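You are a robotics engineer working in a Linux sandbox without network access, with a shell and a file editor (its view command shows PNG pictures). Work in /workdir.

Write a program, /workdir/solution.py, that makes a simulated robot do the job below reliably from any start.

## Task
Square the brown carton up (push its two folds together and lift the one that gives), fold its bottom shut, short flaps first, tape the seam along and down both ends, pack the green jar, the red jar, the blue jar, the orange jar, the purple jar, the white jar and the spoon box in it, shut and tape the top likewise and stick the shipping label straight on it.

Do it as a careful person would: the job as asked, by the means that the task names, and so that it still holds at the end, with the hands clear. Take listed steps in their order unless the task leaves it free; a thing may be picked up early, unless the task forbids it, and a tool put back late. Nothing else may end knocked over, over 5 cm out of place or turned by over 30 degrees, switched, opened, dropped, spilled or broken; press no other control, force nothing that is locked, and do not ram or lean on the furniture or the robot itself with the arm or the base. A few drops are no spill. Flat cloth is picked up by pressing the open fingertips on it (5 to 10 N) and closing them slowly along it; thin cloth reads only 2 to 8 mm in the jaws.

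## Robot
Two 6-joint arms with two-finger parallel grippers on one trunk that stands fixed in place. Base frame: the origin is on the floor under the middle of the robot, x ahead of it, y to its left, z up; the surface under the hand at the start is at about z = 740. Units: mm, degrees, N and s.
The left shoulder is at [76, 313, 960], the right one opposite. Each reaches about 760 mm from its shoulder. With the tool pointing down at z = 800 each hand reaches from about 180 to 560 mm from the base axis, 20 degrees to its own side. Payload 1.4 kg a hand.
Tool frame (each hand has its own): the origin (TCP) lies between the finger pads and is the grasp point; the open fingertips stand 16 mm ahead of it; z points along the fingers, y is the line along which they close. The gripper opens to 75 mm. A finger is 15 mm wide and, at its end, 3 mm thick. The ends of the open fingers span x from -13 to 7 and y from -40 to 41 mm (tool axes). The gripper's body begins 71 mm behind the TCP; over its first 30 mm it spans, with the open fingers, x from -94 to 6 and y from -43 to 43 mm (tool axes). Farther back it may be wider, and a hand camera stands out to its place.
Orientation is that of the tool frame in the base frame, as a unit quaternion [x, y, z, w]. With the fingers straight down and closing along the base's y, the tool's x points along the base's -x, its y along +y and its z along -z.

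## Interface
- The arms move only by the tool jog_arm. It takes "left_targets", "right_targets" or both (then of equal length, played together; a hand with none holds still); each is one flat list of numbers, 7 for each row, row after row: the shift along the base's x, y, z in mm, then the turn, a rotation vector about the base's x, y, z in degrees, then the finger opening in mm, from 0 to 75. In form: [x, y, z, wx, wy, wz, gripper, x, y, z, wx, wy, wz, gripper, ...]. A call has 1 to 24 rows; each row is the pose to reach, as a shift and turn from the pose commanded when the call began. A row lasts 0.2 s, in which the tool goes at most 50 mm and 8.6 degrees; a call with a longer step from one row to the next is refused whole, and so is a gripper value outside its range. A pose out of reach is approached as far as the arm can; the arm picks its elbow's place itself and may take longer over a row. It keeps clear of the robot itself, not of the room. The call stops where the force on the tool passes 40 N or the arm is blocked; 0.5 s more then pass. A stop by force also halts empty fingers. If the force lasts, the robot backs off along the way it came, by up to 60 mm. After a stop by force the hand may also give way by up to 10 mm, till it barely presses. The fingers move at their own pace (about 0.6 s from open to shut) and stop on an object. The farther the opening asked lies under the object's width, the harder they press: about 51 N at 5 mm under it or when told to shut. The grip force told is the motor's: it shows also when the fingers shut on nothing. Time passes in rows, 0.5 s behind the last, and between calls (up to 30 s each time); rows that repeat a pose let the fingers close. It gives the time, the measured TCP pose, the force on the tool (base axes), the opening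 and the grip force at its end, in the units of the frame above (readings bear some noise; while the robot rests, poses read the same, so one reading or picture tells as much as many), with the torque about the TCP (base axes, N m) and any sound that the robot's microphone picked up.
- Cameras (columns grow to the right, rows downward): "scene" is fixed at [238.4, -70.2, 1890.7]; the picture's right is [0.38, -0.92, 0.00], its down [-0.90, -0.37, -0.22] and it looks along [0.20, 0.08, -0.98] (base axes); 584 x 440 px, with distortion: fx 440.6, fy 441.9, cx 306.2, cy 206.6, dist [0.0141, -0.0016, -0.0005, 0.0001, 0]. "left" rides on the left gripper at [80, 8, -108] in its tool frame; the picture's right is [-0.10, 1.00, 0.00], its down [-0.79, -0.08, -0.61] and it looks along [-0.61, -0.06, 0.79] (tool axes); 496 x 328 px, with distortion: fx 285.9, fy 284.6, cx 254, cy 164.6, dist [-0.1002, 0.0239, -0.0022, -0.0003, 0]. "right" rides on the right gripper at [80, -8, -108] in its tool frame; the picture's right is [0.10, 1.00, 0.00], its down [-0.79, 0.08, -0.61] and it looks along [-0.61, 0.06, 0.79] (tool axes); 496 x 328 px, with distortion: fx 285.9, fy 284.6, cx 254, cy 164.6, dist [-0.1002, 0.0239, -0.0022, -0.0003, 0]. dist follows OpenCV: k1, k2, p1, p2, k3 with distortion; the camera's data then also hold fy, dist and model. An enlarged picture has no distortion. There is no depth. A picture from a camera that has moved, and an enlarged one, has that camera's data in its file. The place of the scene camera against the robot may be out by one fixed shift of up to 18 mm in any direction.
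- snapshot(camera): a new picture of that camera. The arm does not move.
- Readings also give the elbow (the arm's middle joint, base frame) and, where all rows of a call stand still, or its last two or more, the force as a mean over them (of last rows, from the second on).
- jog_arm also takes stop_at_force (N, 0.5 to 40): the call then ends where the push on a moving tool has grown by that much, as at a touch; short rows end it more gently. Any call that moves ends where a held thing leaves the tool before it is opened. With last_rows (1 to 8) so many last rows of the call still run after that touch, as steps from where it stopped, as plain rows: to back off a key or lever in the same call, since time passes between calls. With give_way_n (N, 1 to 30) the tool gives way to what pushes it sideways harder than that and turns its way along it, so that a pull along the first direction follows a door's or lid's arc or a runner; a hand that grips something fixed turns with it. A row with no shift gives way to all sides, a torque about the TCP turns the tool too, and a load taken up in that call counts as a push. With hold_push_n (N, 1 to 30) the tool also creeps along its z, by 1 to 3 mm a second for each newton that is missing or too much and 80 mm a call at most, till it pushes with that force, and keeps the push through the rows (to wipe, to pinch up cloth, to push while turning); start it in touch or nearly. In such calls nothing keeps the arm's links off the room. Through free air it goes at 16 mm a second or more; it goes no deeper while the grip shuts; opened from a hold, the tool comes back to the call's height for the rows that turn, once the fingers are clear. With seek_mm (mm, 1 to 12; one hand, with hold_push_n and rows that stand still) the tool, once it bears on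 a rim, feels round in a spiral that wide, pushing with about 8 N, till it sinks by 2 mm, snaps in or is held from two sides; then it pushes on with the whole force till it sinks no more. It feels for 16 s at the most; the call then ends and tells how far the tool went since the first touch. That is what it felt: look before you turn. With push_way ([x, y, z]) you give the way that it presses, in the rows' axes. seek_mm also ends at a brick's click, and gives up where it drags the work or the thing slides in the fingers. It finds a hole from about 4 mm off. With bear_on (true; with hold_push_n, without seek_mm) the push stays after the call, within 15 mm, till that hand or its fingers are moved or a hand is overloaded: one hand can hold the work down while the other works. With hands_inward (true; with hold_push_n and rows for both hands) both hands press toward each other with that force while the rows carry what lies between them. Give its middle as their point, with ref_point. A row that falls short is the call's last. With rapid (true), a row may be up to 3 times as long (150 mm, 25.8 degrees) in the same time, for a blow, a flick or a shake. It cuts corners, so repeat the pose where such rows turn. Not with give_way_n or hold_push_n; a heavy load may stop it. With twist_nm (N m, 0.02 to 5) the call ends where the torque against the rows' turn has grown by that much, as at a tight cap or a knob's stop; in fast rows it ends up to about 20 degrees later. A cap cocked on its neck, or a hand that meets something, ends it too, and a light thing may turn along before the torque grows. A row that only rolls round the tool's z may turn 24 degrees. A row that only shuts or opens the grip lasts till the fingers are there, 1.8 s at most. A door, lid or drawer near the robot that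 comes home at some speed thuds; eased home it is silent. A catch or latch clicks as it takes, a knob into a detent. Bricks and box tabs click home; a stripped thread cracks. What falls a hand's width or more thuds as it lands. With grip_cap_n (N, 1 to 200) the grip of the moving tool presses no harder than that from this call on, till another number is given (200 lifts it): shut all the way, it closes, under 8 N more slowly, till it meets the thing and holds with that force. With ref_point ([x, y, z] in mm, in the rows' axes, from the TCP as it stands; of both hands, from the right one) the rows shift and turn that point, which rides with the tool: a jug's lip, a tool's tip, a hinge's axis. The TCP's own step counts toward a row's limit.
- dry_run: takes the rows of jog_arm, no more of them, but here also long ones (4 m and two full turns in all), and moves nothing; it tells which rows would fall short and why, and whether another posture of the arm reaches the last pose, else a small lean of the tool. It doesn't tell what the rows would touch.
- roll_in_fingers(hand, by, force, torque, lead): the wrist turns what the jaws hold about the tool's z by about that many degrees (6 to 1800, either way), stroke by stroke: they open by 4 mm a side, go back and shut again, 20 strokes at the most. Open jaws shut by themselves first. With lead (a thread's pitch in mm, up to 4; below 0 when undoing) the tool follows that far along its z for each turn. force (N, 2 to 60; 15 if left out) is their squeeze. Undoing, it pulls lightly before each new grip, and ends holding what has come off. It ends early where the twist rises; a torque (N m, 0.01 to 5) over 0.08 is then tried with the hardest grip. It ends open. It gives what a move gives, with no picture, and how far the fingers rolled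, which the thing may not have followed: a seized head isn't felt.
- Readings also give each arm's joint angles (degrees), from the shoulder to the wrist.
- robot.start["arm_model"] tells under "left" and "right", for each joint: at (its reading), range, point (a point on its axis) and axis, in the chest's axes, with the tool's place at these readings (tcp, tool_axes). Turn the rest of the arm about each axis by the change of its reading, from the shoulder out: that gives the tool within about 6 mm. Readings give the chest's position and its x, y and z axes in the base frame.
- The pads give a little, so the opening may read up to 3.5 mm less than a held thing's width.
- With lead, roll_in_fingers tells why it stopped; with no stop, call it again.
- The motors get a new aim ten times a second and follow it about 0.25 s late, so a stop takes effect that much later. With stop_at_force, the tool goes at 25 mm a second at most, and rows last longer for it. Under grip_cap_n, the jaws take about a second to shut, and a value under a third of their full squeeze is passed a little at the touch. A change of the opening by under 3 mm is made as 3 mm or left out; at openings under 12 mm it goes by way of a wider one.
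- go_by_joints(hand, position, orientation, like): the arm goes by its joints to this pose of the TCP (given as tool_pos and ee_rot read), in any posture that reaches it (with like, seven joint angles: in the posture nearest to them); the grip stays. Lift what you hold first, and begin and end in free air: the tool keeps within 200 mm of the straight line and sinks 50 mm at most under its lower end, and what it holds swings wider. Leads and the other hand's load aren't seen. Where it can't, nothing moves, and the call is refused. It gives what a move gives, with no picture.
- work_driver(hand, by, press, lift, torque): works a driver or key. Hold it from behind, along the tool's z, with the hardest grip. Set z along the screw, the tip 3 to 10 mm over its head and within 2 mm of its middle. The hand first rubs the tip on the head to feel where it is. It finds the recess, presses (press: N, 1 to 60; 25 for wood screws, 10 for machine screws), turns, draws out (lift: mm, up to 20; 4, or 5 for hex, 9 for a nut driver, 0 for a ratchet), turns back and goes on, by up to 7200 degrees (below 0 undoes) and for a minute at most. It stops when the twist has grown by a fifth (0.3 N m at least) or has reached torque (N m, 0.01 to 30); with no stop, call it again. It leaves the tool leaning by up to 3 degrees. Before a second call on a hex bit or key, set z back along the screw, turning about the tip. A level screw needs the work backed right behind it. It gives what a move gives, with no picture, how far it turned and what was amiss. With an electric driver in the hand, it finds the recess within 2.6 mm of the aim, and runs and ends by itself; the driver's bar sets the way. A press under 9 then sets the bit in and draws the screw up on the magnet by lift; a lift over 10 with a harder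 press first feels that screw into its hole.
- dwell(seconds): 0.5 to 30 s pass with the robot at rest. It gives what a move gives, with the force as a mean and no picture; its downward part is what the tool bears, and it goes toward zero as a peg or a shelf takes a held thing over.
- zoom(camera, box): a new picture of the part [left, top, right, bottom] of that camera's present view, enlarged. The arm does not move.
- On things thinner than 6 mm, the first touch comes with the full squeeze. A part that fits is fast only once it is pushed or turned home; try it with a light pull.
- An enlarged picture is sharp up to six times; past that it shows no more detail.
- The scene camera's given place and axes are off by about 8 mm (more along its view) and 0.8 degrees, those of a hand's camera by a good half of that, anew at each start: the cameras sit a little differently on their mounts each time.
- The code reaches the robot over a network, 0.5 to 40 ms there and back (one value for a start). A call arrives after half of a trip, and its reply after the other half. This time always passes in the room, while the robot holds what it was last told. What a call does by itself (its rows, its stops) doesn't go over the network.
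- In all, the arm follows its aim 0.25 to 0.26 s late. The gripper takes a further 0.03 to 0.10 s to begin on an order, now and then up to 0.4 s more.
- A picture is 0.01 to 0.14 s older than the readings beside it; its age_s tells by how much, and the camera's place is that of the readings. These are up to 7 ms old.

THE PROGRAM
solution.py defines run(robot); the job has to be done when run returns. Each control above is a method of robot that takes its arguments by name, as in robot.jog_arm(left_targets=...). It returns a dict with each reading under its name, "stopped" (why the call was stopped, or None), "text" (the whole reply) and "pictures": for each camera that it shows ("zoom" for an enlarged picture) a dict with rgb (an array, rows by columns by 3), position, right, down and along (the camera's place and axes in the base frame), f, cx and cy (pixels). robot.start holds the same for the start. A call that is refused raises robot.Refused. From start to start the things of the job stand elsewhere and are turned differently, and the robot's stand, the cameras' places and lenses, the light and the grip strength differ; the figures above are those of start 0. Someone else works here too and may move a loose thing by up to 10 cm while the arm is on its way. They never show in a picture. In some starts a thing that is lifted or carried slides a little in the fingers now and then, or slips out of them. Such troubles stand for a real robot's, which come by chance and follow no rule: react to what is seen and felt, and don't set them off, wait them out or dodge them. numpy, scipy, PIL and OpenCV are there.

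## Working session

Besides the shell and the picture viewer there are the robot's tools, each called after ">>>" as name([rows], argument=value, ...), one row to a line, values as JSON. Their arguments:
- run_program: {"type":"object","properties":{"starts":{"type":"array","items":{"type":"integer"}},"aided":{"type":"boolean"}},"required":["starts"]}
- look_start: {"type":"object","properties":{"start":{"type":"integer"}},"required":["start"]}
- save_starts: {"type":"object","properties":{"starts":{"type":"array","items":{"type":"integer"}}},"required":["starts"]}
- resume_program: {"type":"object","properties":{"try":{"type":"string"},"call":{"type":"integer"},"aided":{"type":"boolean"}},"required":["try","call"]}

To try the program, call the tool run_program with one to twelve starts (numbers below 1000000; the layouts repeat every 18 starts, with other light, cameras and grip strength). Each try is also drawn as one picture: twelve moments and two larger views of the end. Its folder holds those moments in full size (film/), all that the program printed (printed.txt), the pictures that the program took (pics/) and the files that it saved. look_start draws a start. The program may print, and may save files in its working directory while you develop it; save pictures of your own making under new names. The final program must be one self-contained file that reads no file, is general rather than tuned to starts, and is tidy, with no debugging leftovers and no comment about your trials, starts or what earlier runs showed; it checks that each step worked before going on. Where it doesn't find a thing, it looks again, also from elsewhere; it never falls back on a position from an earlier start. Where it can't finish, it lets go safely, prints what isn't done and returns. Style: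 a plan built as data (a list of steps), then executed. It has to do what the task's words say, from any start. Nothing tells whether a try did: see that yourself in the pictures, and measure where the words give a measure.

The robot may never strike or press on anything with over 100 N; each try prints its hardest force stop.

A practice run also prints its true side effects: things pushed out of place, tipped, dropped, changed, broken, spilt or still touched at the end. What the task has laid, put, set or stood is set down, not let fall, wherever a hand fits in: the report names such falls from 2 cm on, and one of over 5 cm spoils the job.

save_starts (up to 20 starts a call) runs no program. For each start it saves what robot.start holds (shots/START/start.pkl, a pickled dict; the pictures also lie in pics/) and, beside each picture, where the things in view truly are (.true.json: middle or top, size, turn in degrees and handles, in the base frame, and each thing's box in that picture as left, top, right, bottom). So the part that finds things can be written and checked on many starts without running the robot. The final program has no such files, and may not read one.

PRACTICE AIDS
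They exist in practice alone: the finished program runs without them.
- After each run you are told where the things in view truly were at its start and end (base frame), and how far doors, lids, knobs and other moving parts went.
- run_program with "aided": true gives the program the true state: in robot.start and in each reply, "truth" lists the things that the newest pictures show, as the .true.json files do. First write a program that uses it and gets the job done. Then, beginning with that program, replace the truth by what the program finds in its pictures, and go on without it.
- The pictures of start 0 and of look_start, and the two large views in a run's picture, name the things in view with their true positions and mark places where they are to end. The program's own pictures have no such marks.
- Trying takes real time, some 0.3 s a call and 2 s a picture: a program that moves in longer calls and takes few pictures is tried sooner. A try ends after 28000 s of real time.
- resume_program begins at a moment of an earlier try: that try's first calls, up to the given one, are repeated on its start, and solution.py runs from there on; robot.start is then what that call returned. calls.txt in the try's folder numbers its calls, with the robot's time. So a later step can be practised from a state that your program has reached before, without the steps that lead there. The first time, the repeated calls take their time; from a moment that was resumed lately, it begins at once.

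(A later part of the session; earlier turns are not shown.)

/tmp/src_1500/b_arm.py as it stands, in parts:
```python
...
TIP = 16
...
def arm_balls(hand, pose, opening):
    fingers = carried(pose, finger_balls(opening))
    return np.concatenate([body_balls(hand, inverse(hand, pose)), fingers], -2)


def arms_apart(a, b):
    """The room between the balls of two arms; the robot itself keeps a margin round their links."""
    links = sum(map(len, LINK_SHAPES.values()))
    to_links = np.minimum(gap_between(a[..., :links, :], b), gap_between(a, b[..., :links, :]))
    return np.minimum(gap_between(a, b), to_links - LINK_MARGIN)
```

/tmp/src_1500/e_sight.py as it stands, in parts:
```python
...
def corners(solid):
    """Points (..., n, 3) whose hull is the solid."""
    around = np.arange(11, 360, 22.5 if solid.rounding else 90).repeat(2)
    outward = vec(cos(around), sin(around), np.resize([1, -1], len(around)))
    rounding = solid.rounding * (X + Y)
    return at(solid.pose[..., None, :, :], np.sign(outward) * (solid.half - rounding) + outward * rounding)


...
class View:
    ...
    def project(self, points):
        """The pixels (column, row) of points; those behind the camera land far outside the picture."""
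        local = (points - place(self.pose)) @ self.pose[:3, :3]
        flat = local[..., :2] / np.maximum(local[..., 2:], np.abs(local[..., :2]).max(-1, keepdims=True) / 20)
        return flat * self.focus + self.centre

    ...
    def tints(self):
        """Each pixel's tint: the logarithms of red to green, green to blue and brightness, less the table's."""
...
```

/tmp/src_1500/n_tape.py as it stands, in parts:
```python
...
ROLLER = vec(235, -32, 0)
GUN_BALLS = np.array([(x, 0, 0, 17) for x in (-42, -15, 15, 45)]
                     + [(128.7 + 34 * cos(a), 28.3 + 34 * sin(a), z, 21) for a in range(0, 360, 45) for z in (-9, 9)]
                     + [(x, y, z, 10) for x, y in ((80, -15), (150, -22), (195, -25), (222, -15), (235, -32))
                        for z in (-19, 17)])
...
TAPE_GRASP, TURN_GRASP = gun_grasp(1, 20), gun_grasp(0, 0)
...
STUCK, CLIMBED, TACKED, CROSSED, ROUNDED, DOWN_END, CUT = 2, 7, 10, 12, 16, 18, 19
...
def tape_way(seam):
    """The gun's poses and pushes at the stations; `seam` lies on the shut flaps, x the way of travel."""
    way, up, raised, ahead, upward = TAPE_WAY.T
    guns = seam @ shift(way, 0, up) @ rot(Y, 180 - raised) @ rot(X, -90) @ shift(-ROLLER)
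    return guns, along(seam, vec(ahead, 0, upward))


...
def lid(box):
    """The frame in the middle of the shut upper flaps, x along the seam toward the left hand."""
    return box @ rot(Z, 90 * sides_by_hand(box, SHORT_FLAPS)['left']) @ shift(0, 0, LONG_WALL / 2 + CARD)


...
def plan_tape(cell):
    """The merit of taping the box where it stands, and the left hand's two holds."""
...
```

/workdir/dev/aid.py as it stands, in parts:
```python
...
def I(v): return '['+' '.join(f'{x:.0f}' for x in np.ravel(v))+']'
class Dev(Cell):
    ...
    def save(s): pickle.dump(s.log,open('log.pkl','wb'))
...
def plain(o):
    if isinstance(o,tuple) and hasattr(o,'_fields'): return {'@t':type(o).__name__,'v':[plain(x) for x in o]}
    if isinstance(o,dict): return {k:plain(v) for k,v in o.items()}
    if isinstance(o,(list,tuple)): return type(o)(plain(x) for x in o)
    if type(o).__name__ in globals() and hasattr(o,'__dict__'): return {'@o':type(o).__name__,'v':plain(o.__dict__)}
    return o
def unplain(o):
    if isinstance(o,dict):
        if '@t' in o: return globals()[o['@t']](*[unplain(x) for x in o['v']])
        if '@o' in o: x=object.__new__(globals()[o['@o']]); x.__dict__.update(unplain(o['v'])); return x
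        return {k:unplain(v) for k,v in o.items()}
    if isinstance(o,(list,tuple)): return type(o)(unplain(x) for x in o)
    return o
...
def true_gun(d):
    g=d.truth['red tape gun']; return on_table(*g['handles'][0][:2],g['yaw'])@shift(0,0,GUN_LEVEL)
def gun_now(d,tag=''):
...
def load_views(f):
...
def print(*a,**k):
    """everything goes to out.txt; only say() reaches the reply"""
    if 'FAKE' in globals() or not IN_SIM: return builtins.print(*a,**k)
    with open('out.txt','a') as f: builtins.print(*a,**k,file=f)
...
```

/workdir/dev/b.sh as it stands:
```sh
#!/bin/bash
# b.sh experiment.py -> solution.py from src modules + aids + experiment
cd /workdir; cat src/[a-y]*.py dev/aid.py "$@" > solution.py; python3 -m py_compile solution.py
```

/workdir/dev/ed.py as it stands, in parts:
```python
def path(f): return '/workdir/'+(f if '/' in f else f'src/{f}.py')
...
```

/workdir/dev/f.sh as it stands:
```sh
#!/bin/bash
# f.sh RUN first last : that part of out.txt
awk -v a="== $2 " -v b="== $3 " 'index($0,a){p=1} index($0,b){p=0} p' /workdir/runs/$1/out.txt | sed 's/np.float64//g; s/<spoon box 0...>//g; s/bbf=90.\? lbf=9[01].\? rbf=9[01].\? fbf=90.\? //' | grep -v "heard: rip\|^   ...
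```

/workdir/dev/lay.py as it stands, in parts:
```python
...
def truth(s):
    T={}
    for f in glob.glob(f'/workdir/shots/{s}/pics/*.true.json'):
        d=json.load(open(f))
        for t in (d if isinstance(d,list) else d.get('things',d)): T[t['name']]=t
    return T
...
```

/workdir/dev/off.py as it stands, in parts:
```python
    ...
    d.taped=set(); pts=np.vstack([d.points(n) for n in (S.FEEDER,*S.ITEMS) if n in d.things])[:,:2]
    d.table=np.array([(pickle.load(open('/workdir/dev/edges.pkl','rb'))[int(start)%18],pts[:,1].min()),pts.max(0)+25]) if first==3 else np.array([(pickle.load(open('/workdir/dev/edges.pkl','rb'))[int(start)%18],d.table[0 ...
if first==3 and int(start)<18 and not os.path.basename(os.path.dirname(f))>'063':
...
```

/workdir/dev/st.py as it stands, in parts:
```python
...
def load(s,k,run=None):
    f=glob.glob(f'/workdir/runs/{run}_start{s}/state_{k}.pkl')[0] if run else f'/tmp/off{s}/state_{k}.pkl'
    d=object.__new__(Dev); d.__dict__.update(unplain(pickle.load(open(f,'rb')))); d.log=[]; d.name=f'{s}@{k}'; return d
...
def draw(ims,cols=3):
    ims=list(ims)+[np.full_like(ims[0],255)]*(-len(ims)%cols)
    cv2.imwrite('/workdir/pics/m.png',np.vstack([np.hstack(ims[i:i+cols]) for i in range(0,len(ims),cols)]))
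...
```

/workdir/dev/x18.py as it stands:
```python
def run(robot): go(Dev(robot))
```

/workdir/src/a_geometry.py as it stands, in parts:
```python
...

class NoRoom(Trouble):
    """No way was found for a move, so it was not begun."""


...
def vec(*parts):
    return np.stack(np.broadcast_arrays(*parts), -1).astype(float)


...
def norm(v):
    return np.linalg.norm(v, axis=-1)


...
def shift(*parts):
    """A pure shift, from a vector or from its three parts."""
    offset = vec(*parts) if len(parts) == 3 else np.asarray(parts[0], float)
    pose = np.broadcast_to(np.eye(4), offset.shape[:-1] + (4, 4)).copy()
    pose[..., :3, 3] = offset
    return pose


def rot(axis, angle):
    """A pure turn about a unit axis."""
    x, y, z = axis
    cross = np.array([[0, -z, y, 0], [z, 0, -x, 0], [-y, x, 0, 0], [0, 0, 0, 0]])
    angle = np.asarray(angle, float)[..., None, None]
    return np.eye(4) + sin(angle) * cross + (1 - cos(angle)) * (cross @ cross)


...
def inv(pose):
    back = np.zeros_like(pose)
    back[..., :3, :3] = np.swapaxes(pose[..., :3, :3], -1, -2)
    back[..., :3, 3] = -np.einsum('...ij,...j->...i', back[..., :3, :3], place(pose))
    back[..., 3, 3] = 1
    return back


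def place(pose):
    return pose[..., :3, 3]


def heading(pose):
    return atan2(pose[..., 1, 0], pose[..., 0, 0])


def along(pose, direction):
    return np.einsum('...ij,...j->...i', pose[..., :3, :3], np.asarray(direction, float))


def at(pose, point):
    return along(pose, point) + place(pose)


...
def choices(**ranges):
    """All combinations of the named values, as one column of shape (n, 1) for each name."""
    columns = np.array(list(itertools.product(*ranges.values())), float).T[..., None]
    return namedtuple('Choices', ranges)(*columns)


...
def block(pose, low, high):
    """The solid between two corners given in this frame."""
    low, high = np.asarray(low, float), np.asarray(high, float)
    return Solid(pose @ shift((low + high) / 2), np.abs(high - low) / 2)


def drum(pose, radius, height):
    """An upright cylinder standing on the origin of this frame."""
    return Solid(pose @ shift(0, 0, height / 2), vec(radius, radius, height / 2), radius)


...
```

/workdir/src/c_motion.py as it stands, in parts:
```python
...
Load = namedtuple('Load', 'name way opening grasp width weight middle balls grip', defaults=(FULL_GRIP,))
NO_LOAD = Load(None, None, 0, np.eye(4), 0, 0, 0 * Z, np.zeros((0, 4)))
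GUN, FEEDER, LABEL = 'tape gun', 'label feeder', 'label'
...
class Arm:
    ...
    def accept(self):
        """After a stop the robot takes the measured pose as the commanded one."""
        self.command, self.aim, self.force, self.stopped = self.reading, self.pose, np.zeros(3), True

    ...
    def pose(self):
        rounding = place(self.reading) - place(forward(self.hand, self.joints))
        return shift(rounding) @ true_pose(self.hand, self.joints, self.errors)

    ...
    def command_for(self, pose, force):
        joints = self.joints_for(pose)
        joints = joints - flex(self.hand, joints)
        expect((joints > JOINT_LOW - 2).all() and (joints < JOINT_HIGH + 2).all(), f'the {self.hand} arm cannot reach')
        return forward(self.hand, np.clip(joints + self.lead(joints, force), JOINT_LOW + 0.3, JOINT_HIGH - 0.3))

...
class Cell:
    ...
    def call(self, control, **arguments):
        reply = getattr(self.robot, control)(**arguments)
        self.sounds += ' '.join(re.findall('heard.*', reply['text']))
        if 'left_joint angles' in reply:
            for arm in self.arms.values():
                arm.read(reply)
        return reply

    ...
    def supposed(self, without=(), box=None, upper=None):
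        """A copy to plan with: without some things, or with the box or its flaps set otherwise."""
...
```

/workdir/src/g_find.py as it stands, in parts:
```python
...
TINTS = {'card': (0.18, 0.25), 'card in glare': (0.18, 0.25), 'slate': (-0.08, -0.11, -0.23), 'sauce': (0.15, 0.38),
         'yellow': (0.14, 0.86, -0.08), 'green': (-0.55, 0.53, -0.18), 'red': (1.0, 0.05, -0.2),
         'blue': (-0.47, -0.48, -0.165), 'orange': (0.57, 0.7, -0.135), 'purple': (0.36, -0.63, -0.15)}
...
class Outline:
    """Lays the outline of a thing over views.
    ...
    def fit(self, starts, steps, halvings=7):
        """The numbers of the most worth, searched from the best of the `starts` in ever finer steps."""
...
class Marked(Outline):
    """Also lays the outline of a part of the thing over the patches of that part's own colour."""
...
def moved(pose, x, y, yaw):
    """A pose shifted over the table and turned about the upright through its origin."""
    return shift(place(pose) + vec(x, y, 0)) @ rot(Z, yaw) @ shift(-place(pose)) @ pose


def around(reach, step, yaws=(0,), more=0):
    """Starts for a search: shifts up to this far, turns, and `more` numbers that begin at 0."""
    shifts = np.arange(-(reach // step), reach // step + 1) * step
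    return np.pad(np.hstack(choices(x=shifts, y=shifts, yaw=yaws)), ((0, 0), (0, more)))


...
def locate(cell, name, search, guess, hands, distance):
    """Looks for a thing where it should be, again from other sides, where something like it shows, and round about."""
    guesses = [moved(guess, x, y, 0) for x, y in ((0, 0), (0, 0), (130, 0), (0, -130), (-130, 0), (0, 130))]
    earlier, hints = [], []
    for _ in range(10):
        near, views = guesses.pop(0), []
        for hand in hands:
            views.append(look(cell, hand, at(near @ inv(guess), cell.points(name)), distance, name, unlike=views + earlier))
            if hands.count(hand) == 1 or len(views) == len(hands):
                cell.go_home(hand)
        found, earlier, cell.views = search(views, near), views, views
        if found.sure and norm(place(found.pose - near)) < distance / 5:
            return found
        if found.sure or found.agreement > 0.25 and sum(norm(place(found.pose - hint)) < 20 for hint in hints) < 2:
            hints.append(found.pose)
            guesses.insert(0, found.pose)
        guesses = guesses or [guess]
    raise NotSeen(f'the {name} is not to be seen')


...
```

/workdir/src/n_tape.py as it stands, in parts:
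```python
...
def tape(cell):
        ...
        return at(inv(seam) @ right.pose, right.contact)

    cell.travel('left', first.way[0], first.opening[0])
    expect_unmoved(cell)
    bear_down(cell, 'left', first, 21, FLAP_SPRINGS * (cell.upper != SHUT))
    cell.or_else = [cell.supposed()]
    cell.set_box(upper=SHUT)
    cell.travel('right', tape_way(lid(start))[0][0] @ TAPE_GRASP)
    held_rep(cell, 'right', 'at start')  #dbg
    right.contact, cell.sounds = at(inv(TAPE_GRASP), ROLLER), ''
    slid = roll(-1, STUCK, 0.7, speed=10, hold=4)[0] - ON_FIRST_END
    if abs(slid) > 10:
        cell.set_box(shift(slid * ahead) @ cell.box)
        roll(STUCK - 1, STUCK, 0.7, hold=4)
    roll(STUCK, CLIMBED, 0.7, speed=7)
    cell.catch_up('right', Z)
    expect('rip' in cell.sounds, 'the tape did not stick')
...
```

```bash
cd /workdir; cat > /tmp/e2.py <<'EOF'
import sys; sys.path.insert(0,'/workdir/dev'); from ed import *
sub('c_motion','''                for hand in hands:
                    self.arms[hand].accept()
''','''                for arm in self.arms.values():
                    arm.accept()
''')
sub('c_motion','"""After a stop the robot takes the measured pose as the commanded one."""','"""After a stop of either arm the robot takes the measured pose as the commanded one."""')
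sub('a_geometry','''class NoRoom(Trouble):''','''class NotSeen(Trouble):
    """A thing was looked for in vain."""


class NoRoom(Trouble):''')
EOF
python3 /tmp/e2.py; dev/b.sh dev/x18.py; cat > /tmp/v.py <<'EOF'
import sys; sys.path.insert(0,'/workdir/dev')
from st import *
G=[]
for f in sorted(glob.glob('runs/06[3489]_start*/views.pkl')):
    try: V=load_views(f)
    except Exception as e: print(f,e); continue
    for v in V:
        if getattr(v,'hand','')=='right' and v.arms['right']['load'].name==GUN and v.tag: v.run=f.split('/')[1]; G.append(v)
print(len(G))
pickle.dump([plain(dict(v.__dict__,cell=None,clear=np.uint8(v.clear),gauge=v.cell['gauge'])) for v in G],open('/tmp/gunviews.pkl','wb'))
S=[v for v in G if v.tag=='at start' and v.run in('069_start87','069_start75')]
ims=[np.ascontiguousarray(v.rgb[...,::-1]) for v in S]
for im,v in zip(ims,S): cv2.putText(im,f'{v.run} {v.n}',(5,20),0,0.6,(0,255,255),2)
draw(ims[:6],3)
EOF
time python3 /tmp/v.py
```

```text
293
real	0m45.228s
user	0m41.922s
sys	0m3.139s
```

View /workdir/pics/m.png

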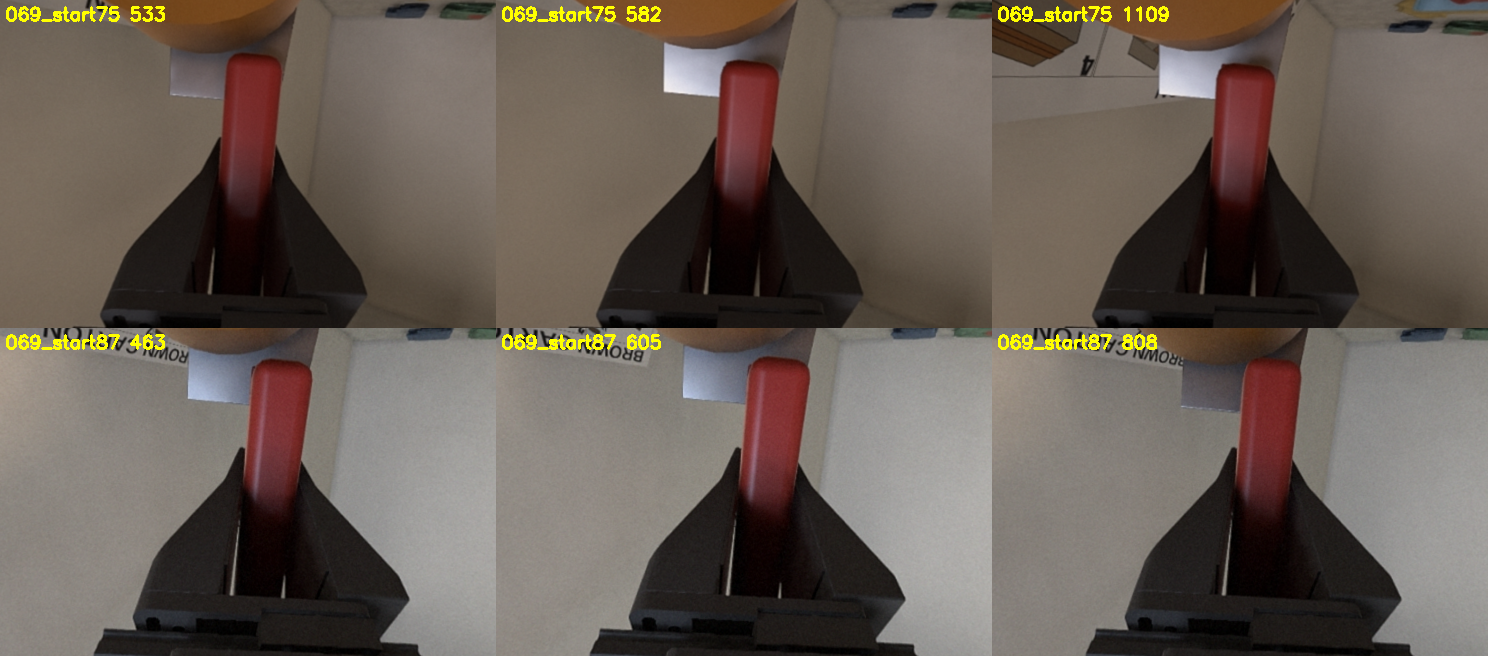

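```bash
cd /workdir; cat > /tmp/v.py <<'EOF'
import sys; sys.path.insert(0,'/workdir/dev')
from st import *
G=[]
for o in pickle.load(open('/tmp/gunviews.pkl','rb')):
    v=object.__new__(HandView); v.__dict__.update(unplain(o)); v.clear=np.float32(v.clear); G.append(v)
G=[v for v in G if np.allclose(v.arms['right']['load'].grasp,TAPE_GRASP) and 'red tape gun' in v.truth]
print(len(G))
T=[]
for v in G[::6]:
    t=v.tints(); T.append(np.median(t[2:14,200:240].reshape(-1,3),0))
T=np.array(T); print(np.percentile(T,[5,25,50,75,95],axis=0).round(2))
ims=[]
for v in G[:60:10]:
    a=v.arms['right']; gun=a['pose']@inv(TAPE_GRASP); im=np.ascontiguousarray(v.rgb[...,::-1])
    for s in [block(gun,(-58,-10.5,-14),(70,10.5,14)),drum(gun@shift(128.7,28.3,-24),54,48)]:
        cv2.polylines(im,[cv2.convexHull(np.int32(v.project(corners(s))))],True,(0,255,0),1)
    im[v.clear<0.5]//=2
    cv2.putText(im,f'{v.run} {v.n} {v.tag}',(5,320),0,0.5,(0,255,255),1); ims.append(im)
draw(ims,3)
EOF
time python3 /tmp/v.py
```

```text
183
[[ 0.3  0.2 -0.2]
 [ 0.3  0.5 -0.2]
 [ 0.4  0.6 -0.2]
 [ 0.4  0.7 -0.1]
 [ 0.5  0.8 -0.1]]
real	0m0.933s
user	0m0.875s
sys	0m0.229s
```

View /workdir/pics/m.png

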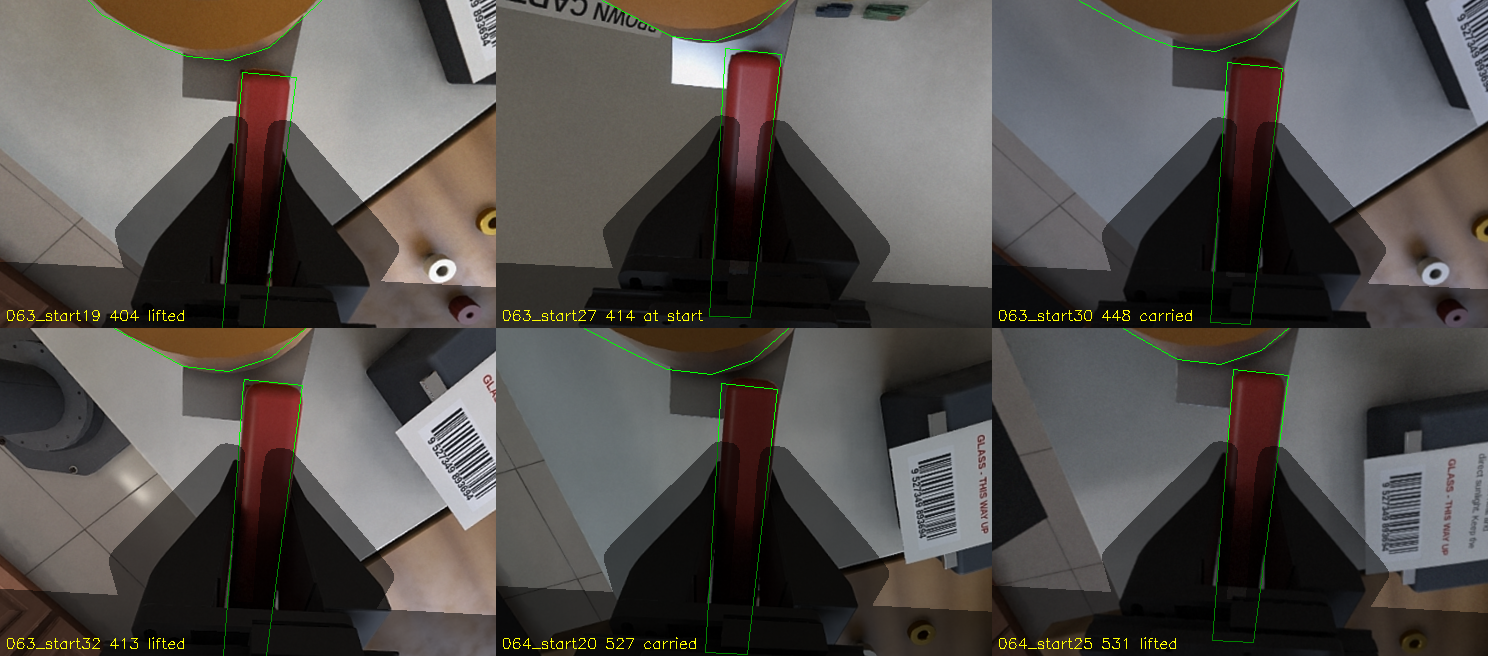

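```bash
cd /workdir; cat > /tmp/v.py <<'EOF'
import sys; sys.path.insert(0,'/workdir/dev')
from st import *
G=[]
for o in pickle.load(open('/tmp/gunviews.pkl','rb')):
    v=object.__new__(HandView); v.__dict__.update(unplain(o)); v.clear=np.float32(v.clear); G.append(v)
G=[v for v in G if np.allclose(v.arms['right']['load'].grasp,TAPE_GRASP) and 'red tape gun' in v.truth]
TINTS['tape']=(0.45,0.8)
def droop(view,pose):
    def held(x,y,tilt): return pose@shift(x,y,0)@rot(Y,tilt)@inv(TAPE_GRASP)
    handle=Outline([view],'red',lambda *n:([block(held(*n),(30,-9.5,-13),(70,9.5,13))],[]),[])
    both=Marked(handle,[view],'tape',lambda *n:([drum(held(*n)@shift(128.7,28.3,23),54,1)],[]),[])
    return both.fit(around(4,4,range(-15,16,3)),[2,2,2],4)
R=[]
for v in G:
    a=v.arms['right']; t=v.truth['red tape gun']; Gm=inv(v.gauge@a['pose']@inv(TAPE_GRASP))
    h,c=at(Gm,t['handles'][0]),at(Gm,t['centre'])-(92.7,17.8,0)
    n=droop(v,a['pose']); R.append((np.degrees((c[2]-h[2])/92.7),*n,h[0],h[2],v.tag=='at start'))
R=np.array(R); np.save('/tmp/R.npy',R)
ok=np.abs(R[:,0])<1.5
print('unslid',np.percentile(R[ok,3],[0,2,10,50,90,98,100]).round(1),'at start',np.percentile(R[ok&(R[:,6]>0),3],[0,10,50,90,100]).round(1))
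print(R[~ok][np.argsort(R[~ok,0])].round(1))
EOF
time python3 /tmp/v.py
```

```text
unslid [-15.2  -8.4  -6.7  -0.2   4.5   7.6  12.5] at start [-15.2  -6.9  -1.    5.2  12.5]
[[ -8.7   0.5   0.8  -0.8   0.2   2.2   1. ]
 [ -8.1   0.   -0.8  -2.2   0.2   0.6   0. ]
 [ -8.1   3.5  -0.8  -0.8   0.4   2.7   0. ]
 [ -7.8   0.2   0.5  -6.8   2.6   2.3   1. ]
 [ -6.3   5.2  -0.5  -6.5   6.2   0.    0. ]
 [ -6.1   4.5   0.   -2.5   2.9   1.3   0. ]
 [ -5.7   3.8  -0.8  -0.5   4.8   0.6   1. ]
 [ -4.6   0.    0.2  -8.5  -0.5   1.2   0. ]
 [ -4.6   0.5   0.  -10.    0.1  -0.2   0. ]
 [ -4.1   2.8  -0.5  14.2  -0.5   0.7   0. ]
 [ -4.1   5.   -0.5   0.8   3.4   0.3   0. ]
 [ -3.8   0.   -0.2  -5.8  -0.7   0.6   0. ]
 [ -3.4   0.8   1.5  -7.5  -0.3   0.3   0. ]
 [ -2.4   3.8   0.5   6.2   2.3  -0.2   1. ]
 [ -2.3   2.   -0.5   0.8   0.7  -1.4   0. ]
 [ -1.7   1.8  -0.5   1.8   0.5  -0.6   0. ]
 [ -1.6   4.    0.    4.8   2.2  -0.3   0. ]
 [  1.5  -3.2  -0.2  -4.2  -3.7  -2.2   0. ]
 [  3.    0.   -0.2   5.   -0.7  -4.9   0. ]
 [  4.7   4.2   0.2  -0.8   5.6  -2.1   0. ]]
real	0m9.632s
user	0m9.625s
sys	0m0.172s
```

```bash
cd /workdir; cat > /tmp/v.py <<'EOF'
import sys; sys.path.insert(0,'/workdir/dev')
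from st import *
G=[]
for o in pickle.load(open('/tmp/gunviews.pkl','rb')):
    v=object.__new__(HandView); v.__dict__.update(unplain(o)); v.clear=np.float32(v.clear); G.append(v)
G=[v for v in G if np.allclose(v.arms['right']['load'].grasp,TAPE_GRASP) and 'red tape gun' in v.truth]
TINTS['tape']=(0.45,0.8)
def seat(view,pose):
    def held(x,y): return pose@inv(TAPE_GRASP)@shift(x,y,0)
    st=np.hstack(choices(x=range(-15,16,3),y=(-3,0,3)))
    return vec(*(Outline([view],colour,lambda *n:([solid(held(*n))],[]),[]).fit(st,[2,2],5)[0] for colour,solid in
       (('red',lambda g:block(g,(30,-9.5,-13),(70,9.5,13))),('tape',lambda g:drum(g@shift(128.7,28.3,23),54,1)))))
R=[]
for v in G:
    a=v.arms['right']; t=v.truth['red tape gun']; Gm=inv(v.gauge@a['pose']@inv(TAPE_GRASP))
    h,c=at(Gm,t['handles'][0]),at(Gm,t['centre'])-(92.7,17.8,0)
    now=np.r_[np.degrees((c[2]-h[2])/92.7),h[0],h[2],seat(v,a['pose'])]
    if v.tag=='lifted': ref=now
    else: R.append(np.r_[now-ref,v.tag=='at start'])
R=np.array(R)
ok=(np.abs(R[:,0])<1.7)
for k in (0,1): print('unslid',k,np.percentile(R[ok&(R[:,5]==k),3:5],[0,2,10,50,90,98,100],axis=0).round(1).T)
print(R[~ok][np.argsort(R[~ok,0])].round(1))
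EOF
time python3 /tmp/v.py
```

```text
unslid 0 [[-0.5 -0.3 -0.1  0.4  0.9  3.5 10.8]
 [-0.2 -0.2 -0.1  0.3  0.7  3.2  4.2]]
unslid 1 [[-1.1 -1.1 -0.8  0.6  1.4  2.4  7.1]
 [-1.5 -1.2 -0.8  0.2  1.7  3.2  4.2]]
[[-8.9  3.1  5.1  2.9 -0.9  1. ]
 [-8.3  3.   3.4  2.8 -0.9  0. ]
 [-6.4  6.6  2.1  4.9  0.   0. ]
 [-5.9  2.5  2.   2.6  2.   0. ]
 [-5.5  4.4  1.3  1.2  0.8  1. ]
 [-4.4  1.2  1.   2.   2.1  0. ]
 [-4.3  1.1  2.1  1.6  2.   0. ]
 [-4.   3.3  1.7  0.5 -0.6  1. ]
 [-3.9  4.2  1.8  4.8  5.   0. ]
 [-3.9  1.4  1.3  1.5  2.   0. ]
 [-3.7  0.1  2.   1.2  0.   0. ]
 [-3.2  0.1  1.3  1.   1.4  0. ]
 [-2.4  4.3  1.7  3.6  3.9  1. ]
 [-2.3  2.7  0.5  3.2  3.9  0. ]
 [ 1.9  4.1 -2.9  0.8  0.9  1. ]
 [ 1.9  4.1 -4.5  1.   1.   1. ]
 [ 2.   0.  -1.2  0.2 -0.4  0. ]
 [ 3.6  1.8 -1.4  1.2  1.   0. ]
 [ 4.7  5.6  0.3  3.9  3.2  0. ]]
real	0m11.553s
user	0m11.396s
sys	0m0.340s
```

```bash
cd /workdir; W=170 dev/f.sh 069_start87 18 19 | grep -v "lw=\|^<tape\|held lifted\|held carried\|down |R\|^tape \[" | cut -c1-170 | head -70
```

```text
== 18 tape the top [call 1410 t=2640 real 3018 cpu 300 mem 284]
stand -inf 1.69
carry [460 -120 789] [130] {'left': 0, 'right': 2} [(2.23), (2.13)]
strayed 0 [1415] carried |L p[394 -31 794] e[7 1 3] F[ 4.8 -4.8  3. ] w0 |R p[530 -208 794] e[-6 -0 1] F[-6.  10.7 -1.2] w0
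[1417] carried |L p[394 -31 794] e[7 0 3] F[ 4.4 -3.8  3.4] w0 |R p[530 -208 794] e[-6 -0 1] F[-6.1 10.6 -1.1] w0
strayed 0 [1449] borne |L p[400 -47 830] e[-10 9 -9] F[  0.7  -1.4 -17. ] w41
[1453] held at start [-1 -2 1][0 -4 -0] w 21.8
[1455] 2 roller [-118 -2 -50] e [93] axis [-2 100 -1] F [5.8 2.9 2.7] L [ -7.    0.1 -18.8] gun [-2 3 2][-1 4 2] box err [4 -0 -2] yaw -0.5 t 90
[1457] 7 roller [-71 4 13] e [95] axis [-2 100 1] F [-0.   0.6 -0.5] L [ -5.2   0.2 -19.9] gun [0 0 1][1 -1 1] box err [4 -0 -2] yaw -0.5 t 90
[1459] 10 roller [9 7 7] e [90] axis [-1 100 2] F [ 0.1  2.9 -2.5] L [ -3.1   0.2 -18.4] gun [-1 -1 1][-1 -0 0] box err [4 -0 -2] yaw -0.5 t 90
[1463] 12 roller [77 -4 7] e [56] axis [-3 100 -1] F [4.5 5.4 0.3] L [-0.1 -0.5 -2. ] gun [-1 -0 1][-0 1 1] box err [4 -0 -2] yaw -0.5 t 90
[1484] borne |L p[490 -70 833] e[1 -0 1] F[ -0.   -0.1 -13.2] w0
tape the top: an arm fell short of its aim
renewed left [ -7.8  19.3 -38. ] [-1.2  7.3  7.2] [ 0.3  0.4 -1.1] [-0.1 -0.   0.1]
[1491] ['heard: snap']
renewed right [2.1 1.1 8.3] [-1.5 -0.7 -0.5] [-0.6  0.1  0.2] [-0.1 -0.1 -0.2]
strayed 0 [1536] borne |L p[404 -48 830] e[-5 6 -4] F[  0.9  -1.6 -18.2] w42
[1540] held at start [3 -1 0][3 -3 1] w 21.8
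[1542] 2 roller [-120 -1 -50] e [93] axis [-1 100 -1] F [6.3 1.5 1.4] L [ -7.5   0.1 -19.6] gun [1 3 1][1 4 2] box err [2 0 -2] yaw -0.8 t 90
[1543] ['heard: snap, rip, rip']
[1544] 7 roller [-70 4 14] e [96] axis [-3 100 1] F [-0.2  0.1 -1.1] L [  1.3   0.1 -13.5] gun [3 -0 1][3 -0 1] box err [2 0 -2] yaw -0.8 t 90
[1546] 10 roller [7 6 9] e [90] axis [-1 100 1] F [ 0.6  0.6 -6.3] L [  2.2   0.2 -12.8] gun [-0 0 1][1 -0 -0] box err [2 0 -2] yaw -0.8 t 90
[1550] 12 roller [79 -4 9] e [56] axis [-2 100 -1] F [ 0.3 -0.4 -7.1] L [0.5 1.1 4.3] gun [2 0 1][2 1 0] box err [2 0 -2] yaw -0.8 t 90
[1571] borne |L p[491 -69 833] e[2 -0 1] F[ -0.4   1.1 -13.3] w0
tape the top: an arm fell short of its aim
renewed left [-10.9  21.6 -35.9] [-1.   7.4  7.5] [ 0.8  0.1 -0.2] [0.2 0.1 0.3]
[1578] ['heard: snap']
renewed right [-1.9  6.3 -2.6] [ 2.7 -1.7 -2.8] [ 0.6 -0.   0.2] [ 0.1 -0.5 -0.2]
strayed 0 [1619] borne |L p[403 -46 830] e[-6 8 -7] F[ -0.3   0.1 -15.3] w42
[1623] held at start [6 -2 0][7 -2 2] w 21.8
[1625] 2 roller [-120 -2 -51] e [93] axis [-2 100 -1] F [5.8 3.3 4. ] L [ -5.5  -0.  -17.1] gun [5 2 2][5 5 3] box err [2 0 -2] yaw -0.8 t 90
[1626] ['heard: snap, rip, rip']
[1627] 7 roller [-71 5 15] e [95] axis [-3 100 1] F [ 0.4 -1.3 -2.6] L [ -1.1   0.2 -15.5] gun [7 -0 1][7 -1 3] box err [2 0 -2] yaw -0.8 t 90
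[1629] 10 roller [5 1 12] e [90] axis [-1 100 0] F [ 0.7  0.7 -6.9] L [ -0.2   0.1 -14.7] gun [3 0 0][5 -0 3] box err [2 0 -2] yaw -0.8 t 90
[1633] 12 roller [76 -7 12] e [56] axis [-1 100 -2] F [ 1.1  0.7 -6.7] L [-0.4 -0.7 -3. ] gun [5 0 0][6 1 2] box err [2 0 -2] yaw -0.8 t 90
[1654] borne |L p[490 -70 833] e[1 -1 1] F[ -0.3   1.2 -12.8] w0
tape the top: stopped in row 11 (left hand): the arm was blocked (hand on something outside); the commanded pose is now the measured one
renewed left [-1.1 -1.6 -5. ] [-0.1  1.1  0.9] [ 0.1 -0.4 -0.2] [0.2 0.1 0.3]
[1661] ['heard: snap']
renewed right [0.1 1.7 0.4] [ 0.9 -0.4 -1. ] [0.1 0.4 0.7] [ 0.1 -0.2 -0.1]
strayed 0 [1726] borne |L p[404 -47 830] e[-5 7 -7] F[  0.3  -0.7 -15.9] w42
[1730] held at start [-1 -1 1][0 -3 1] w 21.8
[1732] 2 roller [-120 0 -50] e [93] axis [-2 100 -1] F [6.  2.6 3.1] L [ -5.1   0.1 -16.8] gun [-2 2 2][-2 4 2] box err [2 0 -2] yaw -0.8 t 90
[1734] 7 roller [-71 4 13] e [95] axis [-3 100 1] F [-0.2  0.7  0.1] L [ -1.1   0.1 -15.2] gun [-0 -1 2][1 -1 2] box err [2 0 -2] yaw -0.8 t 90
[1736] 10 roller [9 9 6] e [90] axis [-1 100 3] F [ 0.5  0.5 -5.6] L [ -0.4   0.2 -15.1] gun [-2 -0 1][-2 -0 1] box err [2 0 -2] yaw -0.8 t 90
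[1740] 12 roller [79 -4 7] e [56] axis [-2 100 -1] F [ 0.8  0.4 -6.4] L [ 0.  -0.2 -0.9] gun [-1 0 1][-1 1 1] box err [2 0 -2] yaw -0.8 t 90
[1766] borne |L p[490 -70 833] e[1 -1 3] F[ -0.2   0.1 -13.4] w0
tape the top: an arm fell short of its aim
renewed left [ -9.7  20.3 -36.9] [-1.1  7.7  7.6] [ 0.2  0.1 -1.2] [0.1 0.1 0.1]
[1773] ['heard: snap']
renewed right [3.4 1.4 6.7] [-1.2 -0.6 -0.4] [-0.6 -0.   0.3] [-0.1 -0.1  0.1]
strayed 0 [1816] borne |L p[404 -47 831] e[-6 7 -6] F[  1.3  -2.  -18.3] w42
[1820] held at start [-1 -2 -0][-0 -4 -1] w 21.8
[1822] 2 roller [-119 -3 -50] e [93] axis [-2 100 -0] F [6.3 0.4 0.5] L [ -6.4   0.  -18.2] gun [-3 2 1][-2 4 1] box err [3 -1 -2] yaw -0.5 t 90
[1824] 7 roller [-69 6 14] e [95] axis [-3 100 1] F [-0.2  0.4 -0.6] L [ -3.    0.2 -17.7] gun [-1 -0 1][0 -0 1] box err [3 -1 -2] yaw -0.5 t 90
[1826] 10 roller [9 8 6] e [90] axis [-1 100 3] F [ 0.3  1.6 -4.2] L [ -1.5   0.2 -16.5] gun [-3 -0 0][-2 -1 -0] box err [3 -1 -2] yaw -0.5 t 90
[1830] 12 roller [79 -2 7] e [57] axis [-2 100 -0] F [ 1.6  1.4 -4. ] L [-0.  -0.  -0.9] gun [-2 0 0][-1 1 -0] box err [3 -1 -2] yaw -0.5 t 90
[1847] borne |L p[490 -69 834] e[-0 -0 -1] F[ -0.4   1.1 -13. ] w0
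tape the top: an arm fell short of its aim
renewed left [ -5.7  18.5 -31.7] [-0.5  7.1  7. ] [-0.1  0.3 -0.9] [0.2 0.1 0.2]
[1854] ['heard: snap']
renewed right [2.3 0.6 8.4] [-1.6 -0.6 -0.3] [-0.3  0.4  0.3] [-0.  -0.1 -0. ]
stand 1.69 1.88
carry [460 -80 789] [146] {'left': 3, 'right': 1} [(1.8), (2.21)]
strayed 0 [1877] carried |L p[502 -18 795] e[-5 -4 1] F[-6.9 -6.1  2.3] w0 |R p[422 -145 795] e[6 2 4] F[ 5.   8.9 -0.7] w0
[1879] carried |L p[502 -18 795] e[-5 -4 1] F[-6.9 -6.1  2.3] w0 |R p[422 -145 795] e[6 2 4] F[ 5.   8.9 -0.7] w0
strayed 0 [1913] borne |L p[402 -35 831] e[-4 5 -6] F[ -1.9   1.3 -12.5] w42
[1917] held at start [2 -2 -0][3 -4 -4] w 21.8
[1919] 2 roller [-118 -2 -50] e [93] axis [-1 100 -1] F [6.5 1.2 0.3] L [ -0.8   0.1 -11.8] gun [1 3 2][2 5 -1] box err [4 -1 -2] yaw -1.0 t 90
[1920] ['heard: snap, rip, rip']
```

```bash
cd /workdir; grep -n "^\[148[4-9]\]\|^\[157[1-5]\]\|^\[165[4-6]\]\|^\[176[6-9]\]" runs/069_start87/out.txt | cut -c1-330; grep -n "   at " runs/069_start87/out.txt | tail -5; W=170 dev/f.sh 069_start87 18 19 | grep -v "lw=\|^<tape\|held lifted\|held carried\|down |R\|^tape \[" | cut -c1-170 | tail -n +71 | head -14;  grep -h "borne |L" runs/06[89]_*/out.txt | grep "w0" | cut -c1-80; ls runs/069_start87/pics | grep -i "^15[01]"
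```

```text
386:[1484] borne |L p[490 -70 833] e[1 -0 1] F[ -0.   -0.1 -13.2] w0
387:[1485] ['right hand out of reach, approached as far as the arm can: row 10 (row 10: the arm would meet the other arm; short by 7.0 mm and 1.0 degrees)', 'heard: rip']
410:[1571] borne |L p[491 -69 833] e[2 -0 1] F[ -0.4   1.1 -13.3] w0
411:[1572] ['right hand out of reach, approached as far as the arm can: row 9 (row 9: the arm would meet the other arm; short by 5.0 mm and 1.0 degrees)', 'heard: rip']
434:[1654] borne |L p[490 -70 833] e[1 -1 1] F[ -0.3   1.2 -12.8] w0
435:[1655] ['heard: rip', 'stopped in row 11 (left hand): the arm was blocked (hand on something outside); the commanded pose is now the measured one']
463:[1766] borne |L p[490 -70 833] e[1 -1 3] F[ -0.2   0.1 -13.4] w0
464:[1767] ['right hand out of reach, approached as far as the arm can: row 9 (row 9: the arm would meet the other arm; short by 5.0 mm and 1.0 degrees)', 'heard: rip']
389:   at play:531 < move:500 < roll:2348 < tape:2376 < tape_seam:2974 < attempt:3104 [1485]
413:   at play:531 < move:500 < roll:2348 < tape:2376 < tape_seam:2974 < attempt:3104 [1572]
437:   at play:531 < move:500 < roll:2348 < tape:2376 < tape_seam:2974 < attempt:3104 [1655]
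466:   at play:531 < move:500 < roll:2348 < tape:2376 < tape_seam:2974 < attempt:3104 [1767]
490:   at play:531 < move:500 < roll:2348 < tape:2376 < tape_seam:2974 < attempt:3104 [1848]
[1921] 7 roller [-66 3 13] e [96] axis [-2 100 1] F [-0.1  0.3 -0.5] L [  2.8   0.1 -10.6] gun [3 -1 1][4 -0 -3] box err [4 -1 -2] yaw -1.0 t 90
[1923] 10 roller [8 3 9] e [90] axis [-1 100 1] F [ 0.6  1.7 -4.9] L [  2.2   0.1 -12.4] gun [-0 -1 1][1 -1 -3] box err [4 -1 -2] yaw -1.0 t 90
[1927] 12 roller [76 -3 9] e [56] axis [-2 100 -1] F [ 0.6  0.2 -7.2] L [-0.4  0.  -0.6] gun [1 0 1][2 1 -3] box err [4 -1 -2] yaw -1.0 t 90
[1952] borne |L p[476 -23 833] e[1 -2 2] F[ -0.1   0.3 -13.1] w0
[1954] 16 roller [137 2 -19] e [43] axis [-0 100 1] F [-1.8 -1.8 -1.7] L [  1.1  -0.5 -13.3] gun [2 -2 0][2 -2 -3] box err [4 -1 -2] yaw -1.0 t 90
[1956] 18 roller [121 5 -49] e [39] axis [1 100 1] F [-6.2 -0.2 -1.7] L [  1.5  -0.6 -15.3] gun [-2 -3 1][-0 -5 -4] box err [4 -1 -2] yaw -1.0 t 90
[1958] 19 roller [127 -3 -49] e [65] axis [0 100 -1] F [-2.3  1.7  1.5] L [ -0.4  -0.8 -15.7] gun [1 -5 0][2 -7 -4] box err [4 -1 -2] yaw -1.0 t 90
[1960] 20 roller [162 -5 -38] e [66] axis [-0 100 -2] F [-0.5 -0.4 -1.4] L [ -0.2  -1.4 -13.8] gun [3 -2 0][3 -3 -3] box err [4 -1 -2] yaw -1.0 t 90
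[1964] 21 roller [165 -5 24] e [66] axis [0 100 -2] F [-0.3 -0.2 -1.3] L [ 0.1  0.1 -0. ] gun [3 -3 -0][3 -4 -3] box err [4 -1 -2] yaw -1.0 t 90
tape shows [100. 100.]
[410] borne |L p[457 -62 906] e[-1 1 -2] F[  0.2   1.6 -11.8] w0
[432] borne |L p[463 61 907] e[-0 1 -1] F[ -0.3   0.3 -12.3] w0
[1082] borne |L p[479 68 833] e[-1 4 -2] F[  0.2  -1.7 -13.5] w0
[1150] borne |L p[512 -35 834] e[3 -0 1] F[-0.8  0.6 -9.4] w0
[416] borne |L p[468 -19 908] e[-1 1 -2] F[  0.1   0.7 -12.3] w0
[1049] borne |L p[468 -17 834] e[-2 2 -2] F[  0.2   0.1 -12.1] w0
[1108] borne |L p[524 -65 836] e[-0 0 -0] F[-0.2  1.  -9.2] w0
[450] borne |L p[393 -20 908] e[-3 3 -1] F[  0.3  -1.7 -13.4] w0
[1026] borne |L p[419 -28 832] e[-4 5 -1] F[  0.2  -1.1 -13.2] w0
[1088] borne |L p[416 -109 834] e[-2 1 -1] F[-0.  -0.6 -9.6] w0
[420] borne |L p[452 38 909] e[1 -0 0] F[ -0.6   1.1 -12.8] w0
[971] borne |L p[448 23 834] e[1 2 -1] F[  0.   -1.6 -13.5] w0
[1033] borne |L p[391 -26 832] e[-2 3 -1] F[  0.1  -0.8 -10.1] w0
[419] borne |L p[455 -1 907] e[-2 1 -1] F[  0.3  -0.8 -13.1] w0
[1032] borne |L p[428 23 834] e[0 3 -2] F[ -0.4  -0.2 -12.4] w0
[1090] borne |L p[404 28 833] e[-5 4 -3] F[-0.1  0.2 -7.4] w0
[462] borne |L p[467 -18 908] e[-0 2 -1] F[  0.1  -0.6 -13.1] w0
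[408] borne |L p[498 -1 906] e[-2 1 -1] F[  0.3  -0.6 -12.8] w0
[439] borne |L p[429 15 908] e[-0 -3 2] F[  0.2   1.  -13.3] w0
[1026] borne |L p[456 10 834] e[1 -0 2] F[  0.5  -1.4 -14.8] w0
[1105] borne |L p[387 38 834] e[-1 4 -1] F[  0.1  -1.4 -11. ] w0
[563] borne |L p[442 9 908] e[4 -2 1] F[ -0.8   1.4 -12.2] w0
[666] borne |L p[442 8 908] e[4 -1 2] F[ -1.1   1.5 -12.5] w0
[607] borne |L p[430 95 909] e[5 -0 3] F[ -2.2   2.4 -11.3] w0
[1128] borne |L p[462 65 835] e[1 2 -2] F[ -0.1  -0.6 -12.9] w0
[1204] borne |L p[404 108 834] e[-1 3 -2] F[ 0.1 -0.7 -8.8] w0
[417] borne |L p[448 20 908] e[-3 1 -0] F[  0.1   0.2 -13. ] w0
[975] borne |L p[459 21 834] e[-2 -0 0] F[ -0.    0.1 -13.4] w0
[1033] borne |L p[393 -14 832] e[-4 5 -2] F[  0.4  -1.6 -10.5] w0
[549] borne |L p[462 87 907] e[-1 2 1] F[  0.6  -1.9 -15.8] w0
[1149] borne |L p[444 125 834] e[-1 2 -1] F[  0.6  -2.1 -13.6] w0
[1204] borne |L p[475 27 836] e[-1 1 -1] F[ 0.3 -0.5 -9.8] w0
[407] borne |L p[486 60 907] e[-3 0 -1] F[  0.5  -0.5 -13. ] w0
[904] borne |L p[471 -22 907] e[0 -0 2] F[ -0.   -0.  -13.3] w0
[1484] borne |L p[490 -70 833] e[1 -0 1] F[ -0.   -0.1 -13.2] w0
[1571] borne |L p[491 -69 833] e[2 -0 1] F[ -0.4   1.1 -13.3] w0
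[1654] borne |L p[490 -70 833] e[1 -1 1] F[ -0.3   1.2 -12.8] w0
[1766] borne |L p[490 -70 833] e[1 -1 3] F[ -0.2   0.1 -13.4] w0
[1847] borne |L p[490 -69 834] e[-0 -0 -1] F[ -0.4   1.1 -13. ] w0
[1952] borne |L p[476 -23 833] e[1 -2 2] F[ -0.1   0.3 -13.1] w0
[2030] borne |L p[424 55 833] e[-2 6 -2] F[  0.3  -1.5 -10.3] w0
[440] borne |L p[519 -81 906] e[2 0 2] F[ -0.4   0.3 -13.7] w0
[1075] borne |L p[509 -18 833] e[-1 1 -1] F[ -0.1   0.1 -12.5] w0
[1156] borne |L p[447 -11 832] e[-2 5 -1] F[  0.6  -1.7 -10.8] w0
1500_scene.json
1500_scene.png
1502_scene.json
1502_scene.png
1504_zoom.json
1504_zoom.png
1508_scene.json
1508_scene.png
150_left.json
150_left.png
```

```bash
cd /workdir; cat src/b_arm.py | sed -n 60,132p; cat > /tmp/v.py <<'EOF'
import sys; sys.path.insert(0,'/workdir/dev')
from st import *
d=load(87,18,'069'); 
for x,y,yaw in ((460,-120,130),(464,-120,130),(460,-80,146)):
    B=moved(d.box,x-d.box[0,3],y-d.box[1,3],yaw-heading(d.box)); c=d.supposed(box=B)
    sc,(f,s)=plan_tape(c); seam=lid(B); guns,P=tape_way(seam); R,L=c.arms['right'],c.arms['left']
    poses=guns@TAPE_GRASP
    ap=[arms_apart(arm_balls('right',p,22),arm_balls('left',s.way[-1],0)) for p in poses[CROSSED:]]
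    print(round(sc,2),I(place(s.way[-1])),'z',along(s.way[-1],Z).round(2),'apart',np.round(ap))
    R.contact=at(inv(TAPE_GRASP),ROLLER); R.load=Load(GUN,None,50,TAPE_GRASP,22,4.6,vec(120,12,0),GUN_BALLS)
    lc=L.command_for(s.way[-1],-16*Z); 
    print('  cmd',np.round([arms_apart(arm_balls('right',R.command_for(p,q),22),arm_balls('left',lc,0)) for p,q in zip(poses[CROSSED:],P[CROSSED:])]))
    print('  cmd right',np.round([arms_apart(arm_balls('right',R.command_for(p,q),22),arm_balls('left',s.way[-1],0)) for p,q in zip(poses[CROSSED:],P[CROSSED:])]))
    a=arm_balls('right',poses[15],22); b=arm_balls('left',s.way[-1],0); D=norm(a[:,None,:3]-b[None,:,:3])-a[:,None,3]-b[None,:,3]; i,j=np.unravel_index(D.argmin(),D.shape); print(i,j,len(a),a[i].round(),b[j].round())
    R.contact=TIP*Z; R.load=NO_LOAD
EOF
python3 /tmp/v.py
```

```text
def joint_room(joints):
    """Degrees left before the nearest joint limit; a nearly straight elbow counts as one."""
    room = np.minimum(joints - JOINT_LOW, JOINT_HIGH - joints)
    return np.minimum(room.min(-1), (joints[..., 2] - 22) / 2)


def joint_torques(hand, frames, point, force, link=5):
    """What a force at a point of this link does to each joint, in N mm."""
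    torques = [(along(frame, axis) * np.cross(point - place(frame), force)).sum(-1) * (n <= link)
               for n, (frame, axis) in enumerate(zip(frames, joint_axes(hand)))]
    return vec(*torques)


def flex(hand, joints):
    """How far the arm's own weight bends the joints beyond their readings."""
    frames = link_frames(hand, joints)
    torque = sum(joint_torques(hand, frames, at(frames[link], middle), -weight * Z, link)
                 for link, weight, middle in LINK_WEIGHTS) / 1000
    return FLEX_PER_NM * torque + PLAY * np.tanh(torque / 0.1)


def finger_shape():
    """Balls that fill one finger, its inner face at y = 0; the first two are its tip."""
    return np.array([(x, thick / 2, TIP - depth, thick / 2)
                     for depth, thick, back in FINGER_PROFILE
                     for x in np.linspace(7 - thick / 2, back + thick / 2, 2 + int(depth ** 0.5 / 2.4))])


def finger_edges():
    """Points along the four edges of one finger."""
    depths, thick, back = np.array(FINGER_PROFILE).T
    return np.array([(x, y, TIP - depth) for depth in range(0, 72, 4)
                     for x in (7, np.interp(depth, depths, back)) for y in (0, np.interp(depth, depths, thick))])


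FINGER, FINGER_EDGES = finger_shape(), finger_edges()
HAND_BODY = np.array(
    [(x, y, -80, 14) for x in (-81, -56, -31, -6) for y in (-29, 0, 29)]
    + [(x, y, z, 2) for x in (-93, 6) for y in (-41, 41) for z in (-72, -90)]
    + [(-44, 0, z, 29) for z in (-110, -145, -180)] + [(-85, 0, -104, 14)]
    + [(x, 0, -127, 8) for x in (0, 20, 40, 60)] + [(90, 0, -125, 24)], float)
LINK_SHAPES = {1: np.array([(0, 0, z, 42) for z in (90, 180, 264)], float),
               2: np.array([(-60, 0, z, 42) for z in (10, 70, 130, 190, 245)], float),
               3: np.array([(-40, 0, 30, 38), (-65, 0, 74, 40)], float)}
LINK_MARGIN = 26


def finger_balls(opening, first=0):
    """Both fingers in the tool frame, from ball number `first` on."""
    one = FINGER[first:] + np.asarray(opening, float)[..., None, None] * vec(0, 0.5, 0, 0)
    return np.concatenate([one, one * vec(1, -1, 1, 1)], -2)


def body_balls(hand, joints):
    """The arm and the hand without its fingers."""
    frames = link_frames(hand, joints)
    parts = [carried(frames[link], shape) for link, shape in LINK_SHAPES.items()]
    return np.concatenate(parts + [carried(frames[5] @ shift(WRIST_TO_TCP), HAND_BODY)], -2)


def arm_balls(hand, pose, opening):
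    fingers = carried(pose, finger_balls(opening))
    return np.concatenate([body_balls(hand, inverse(hand, pose)), fingers], -2)


def arms_apart(a, b):
    """The room between the balls of two arms; the robot itself keeps a margin round their links."""
    links = sum(map(len, LINK_SHAPES.values()))
    to_links = np.minimum(gap_between(a[..., :links, :], b), gap_between(a, b[..., :links, :]))
    return np.minimum(gap_between(a, b), to_links - LINK_MARGIN)


1.68 [485 -52 847] z [ 0.1 -0.8 -0.5] apart [41. 31. 28. 21. 21. 23. 46. 47. 39. 24.]
  cmd [37. 24. 16. 12. 15. 33. 49. 40. 27. 12.]
  cmd right [41. 28. 21. 14. 19. 38. 50. 42. 31. 15.]
24 1 91 [ 200.  140. 1055.    2.] [ 201.  229. 1076.   42.]
1.65 [489 -52 847] z [ 0.1 -0.8 -0.5] apart [41. 30. 26. 20. 20. 22. 45. 46. 38. 23.]
  cmd [36. 23. 14. 11. 14. 31. 48. 39. 26. 11.]
  cmd right [40. 26. 19. 14. 18. 36. 49. 41. 29. 14.]
24 1 91 [ 204.  140. 1055.    2.] [ 202.  228. 1074.   42.]
1.95 [469 -9 849] z [ 0.1 -0.7 -0.7] apart [59. 71. 76. 69. 72. 73. 87. 79. 79. 59.]
  cmd [62. 72. 71. 61. 65. 79. 92. 59. 59. 41.]
  cmd right [68. 78. 74. 63. 68. 82. 96. 63. 65. 45.]
64 1 91 [ 166.   94. 1057.   12.] [ 186.  237. 1094.   42.]
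```

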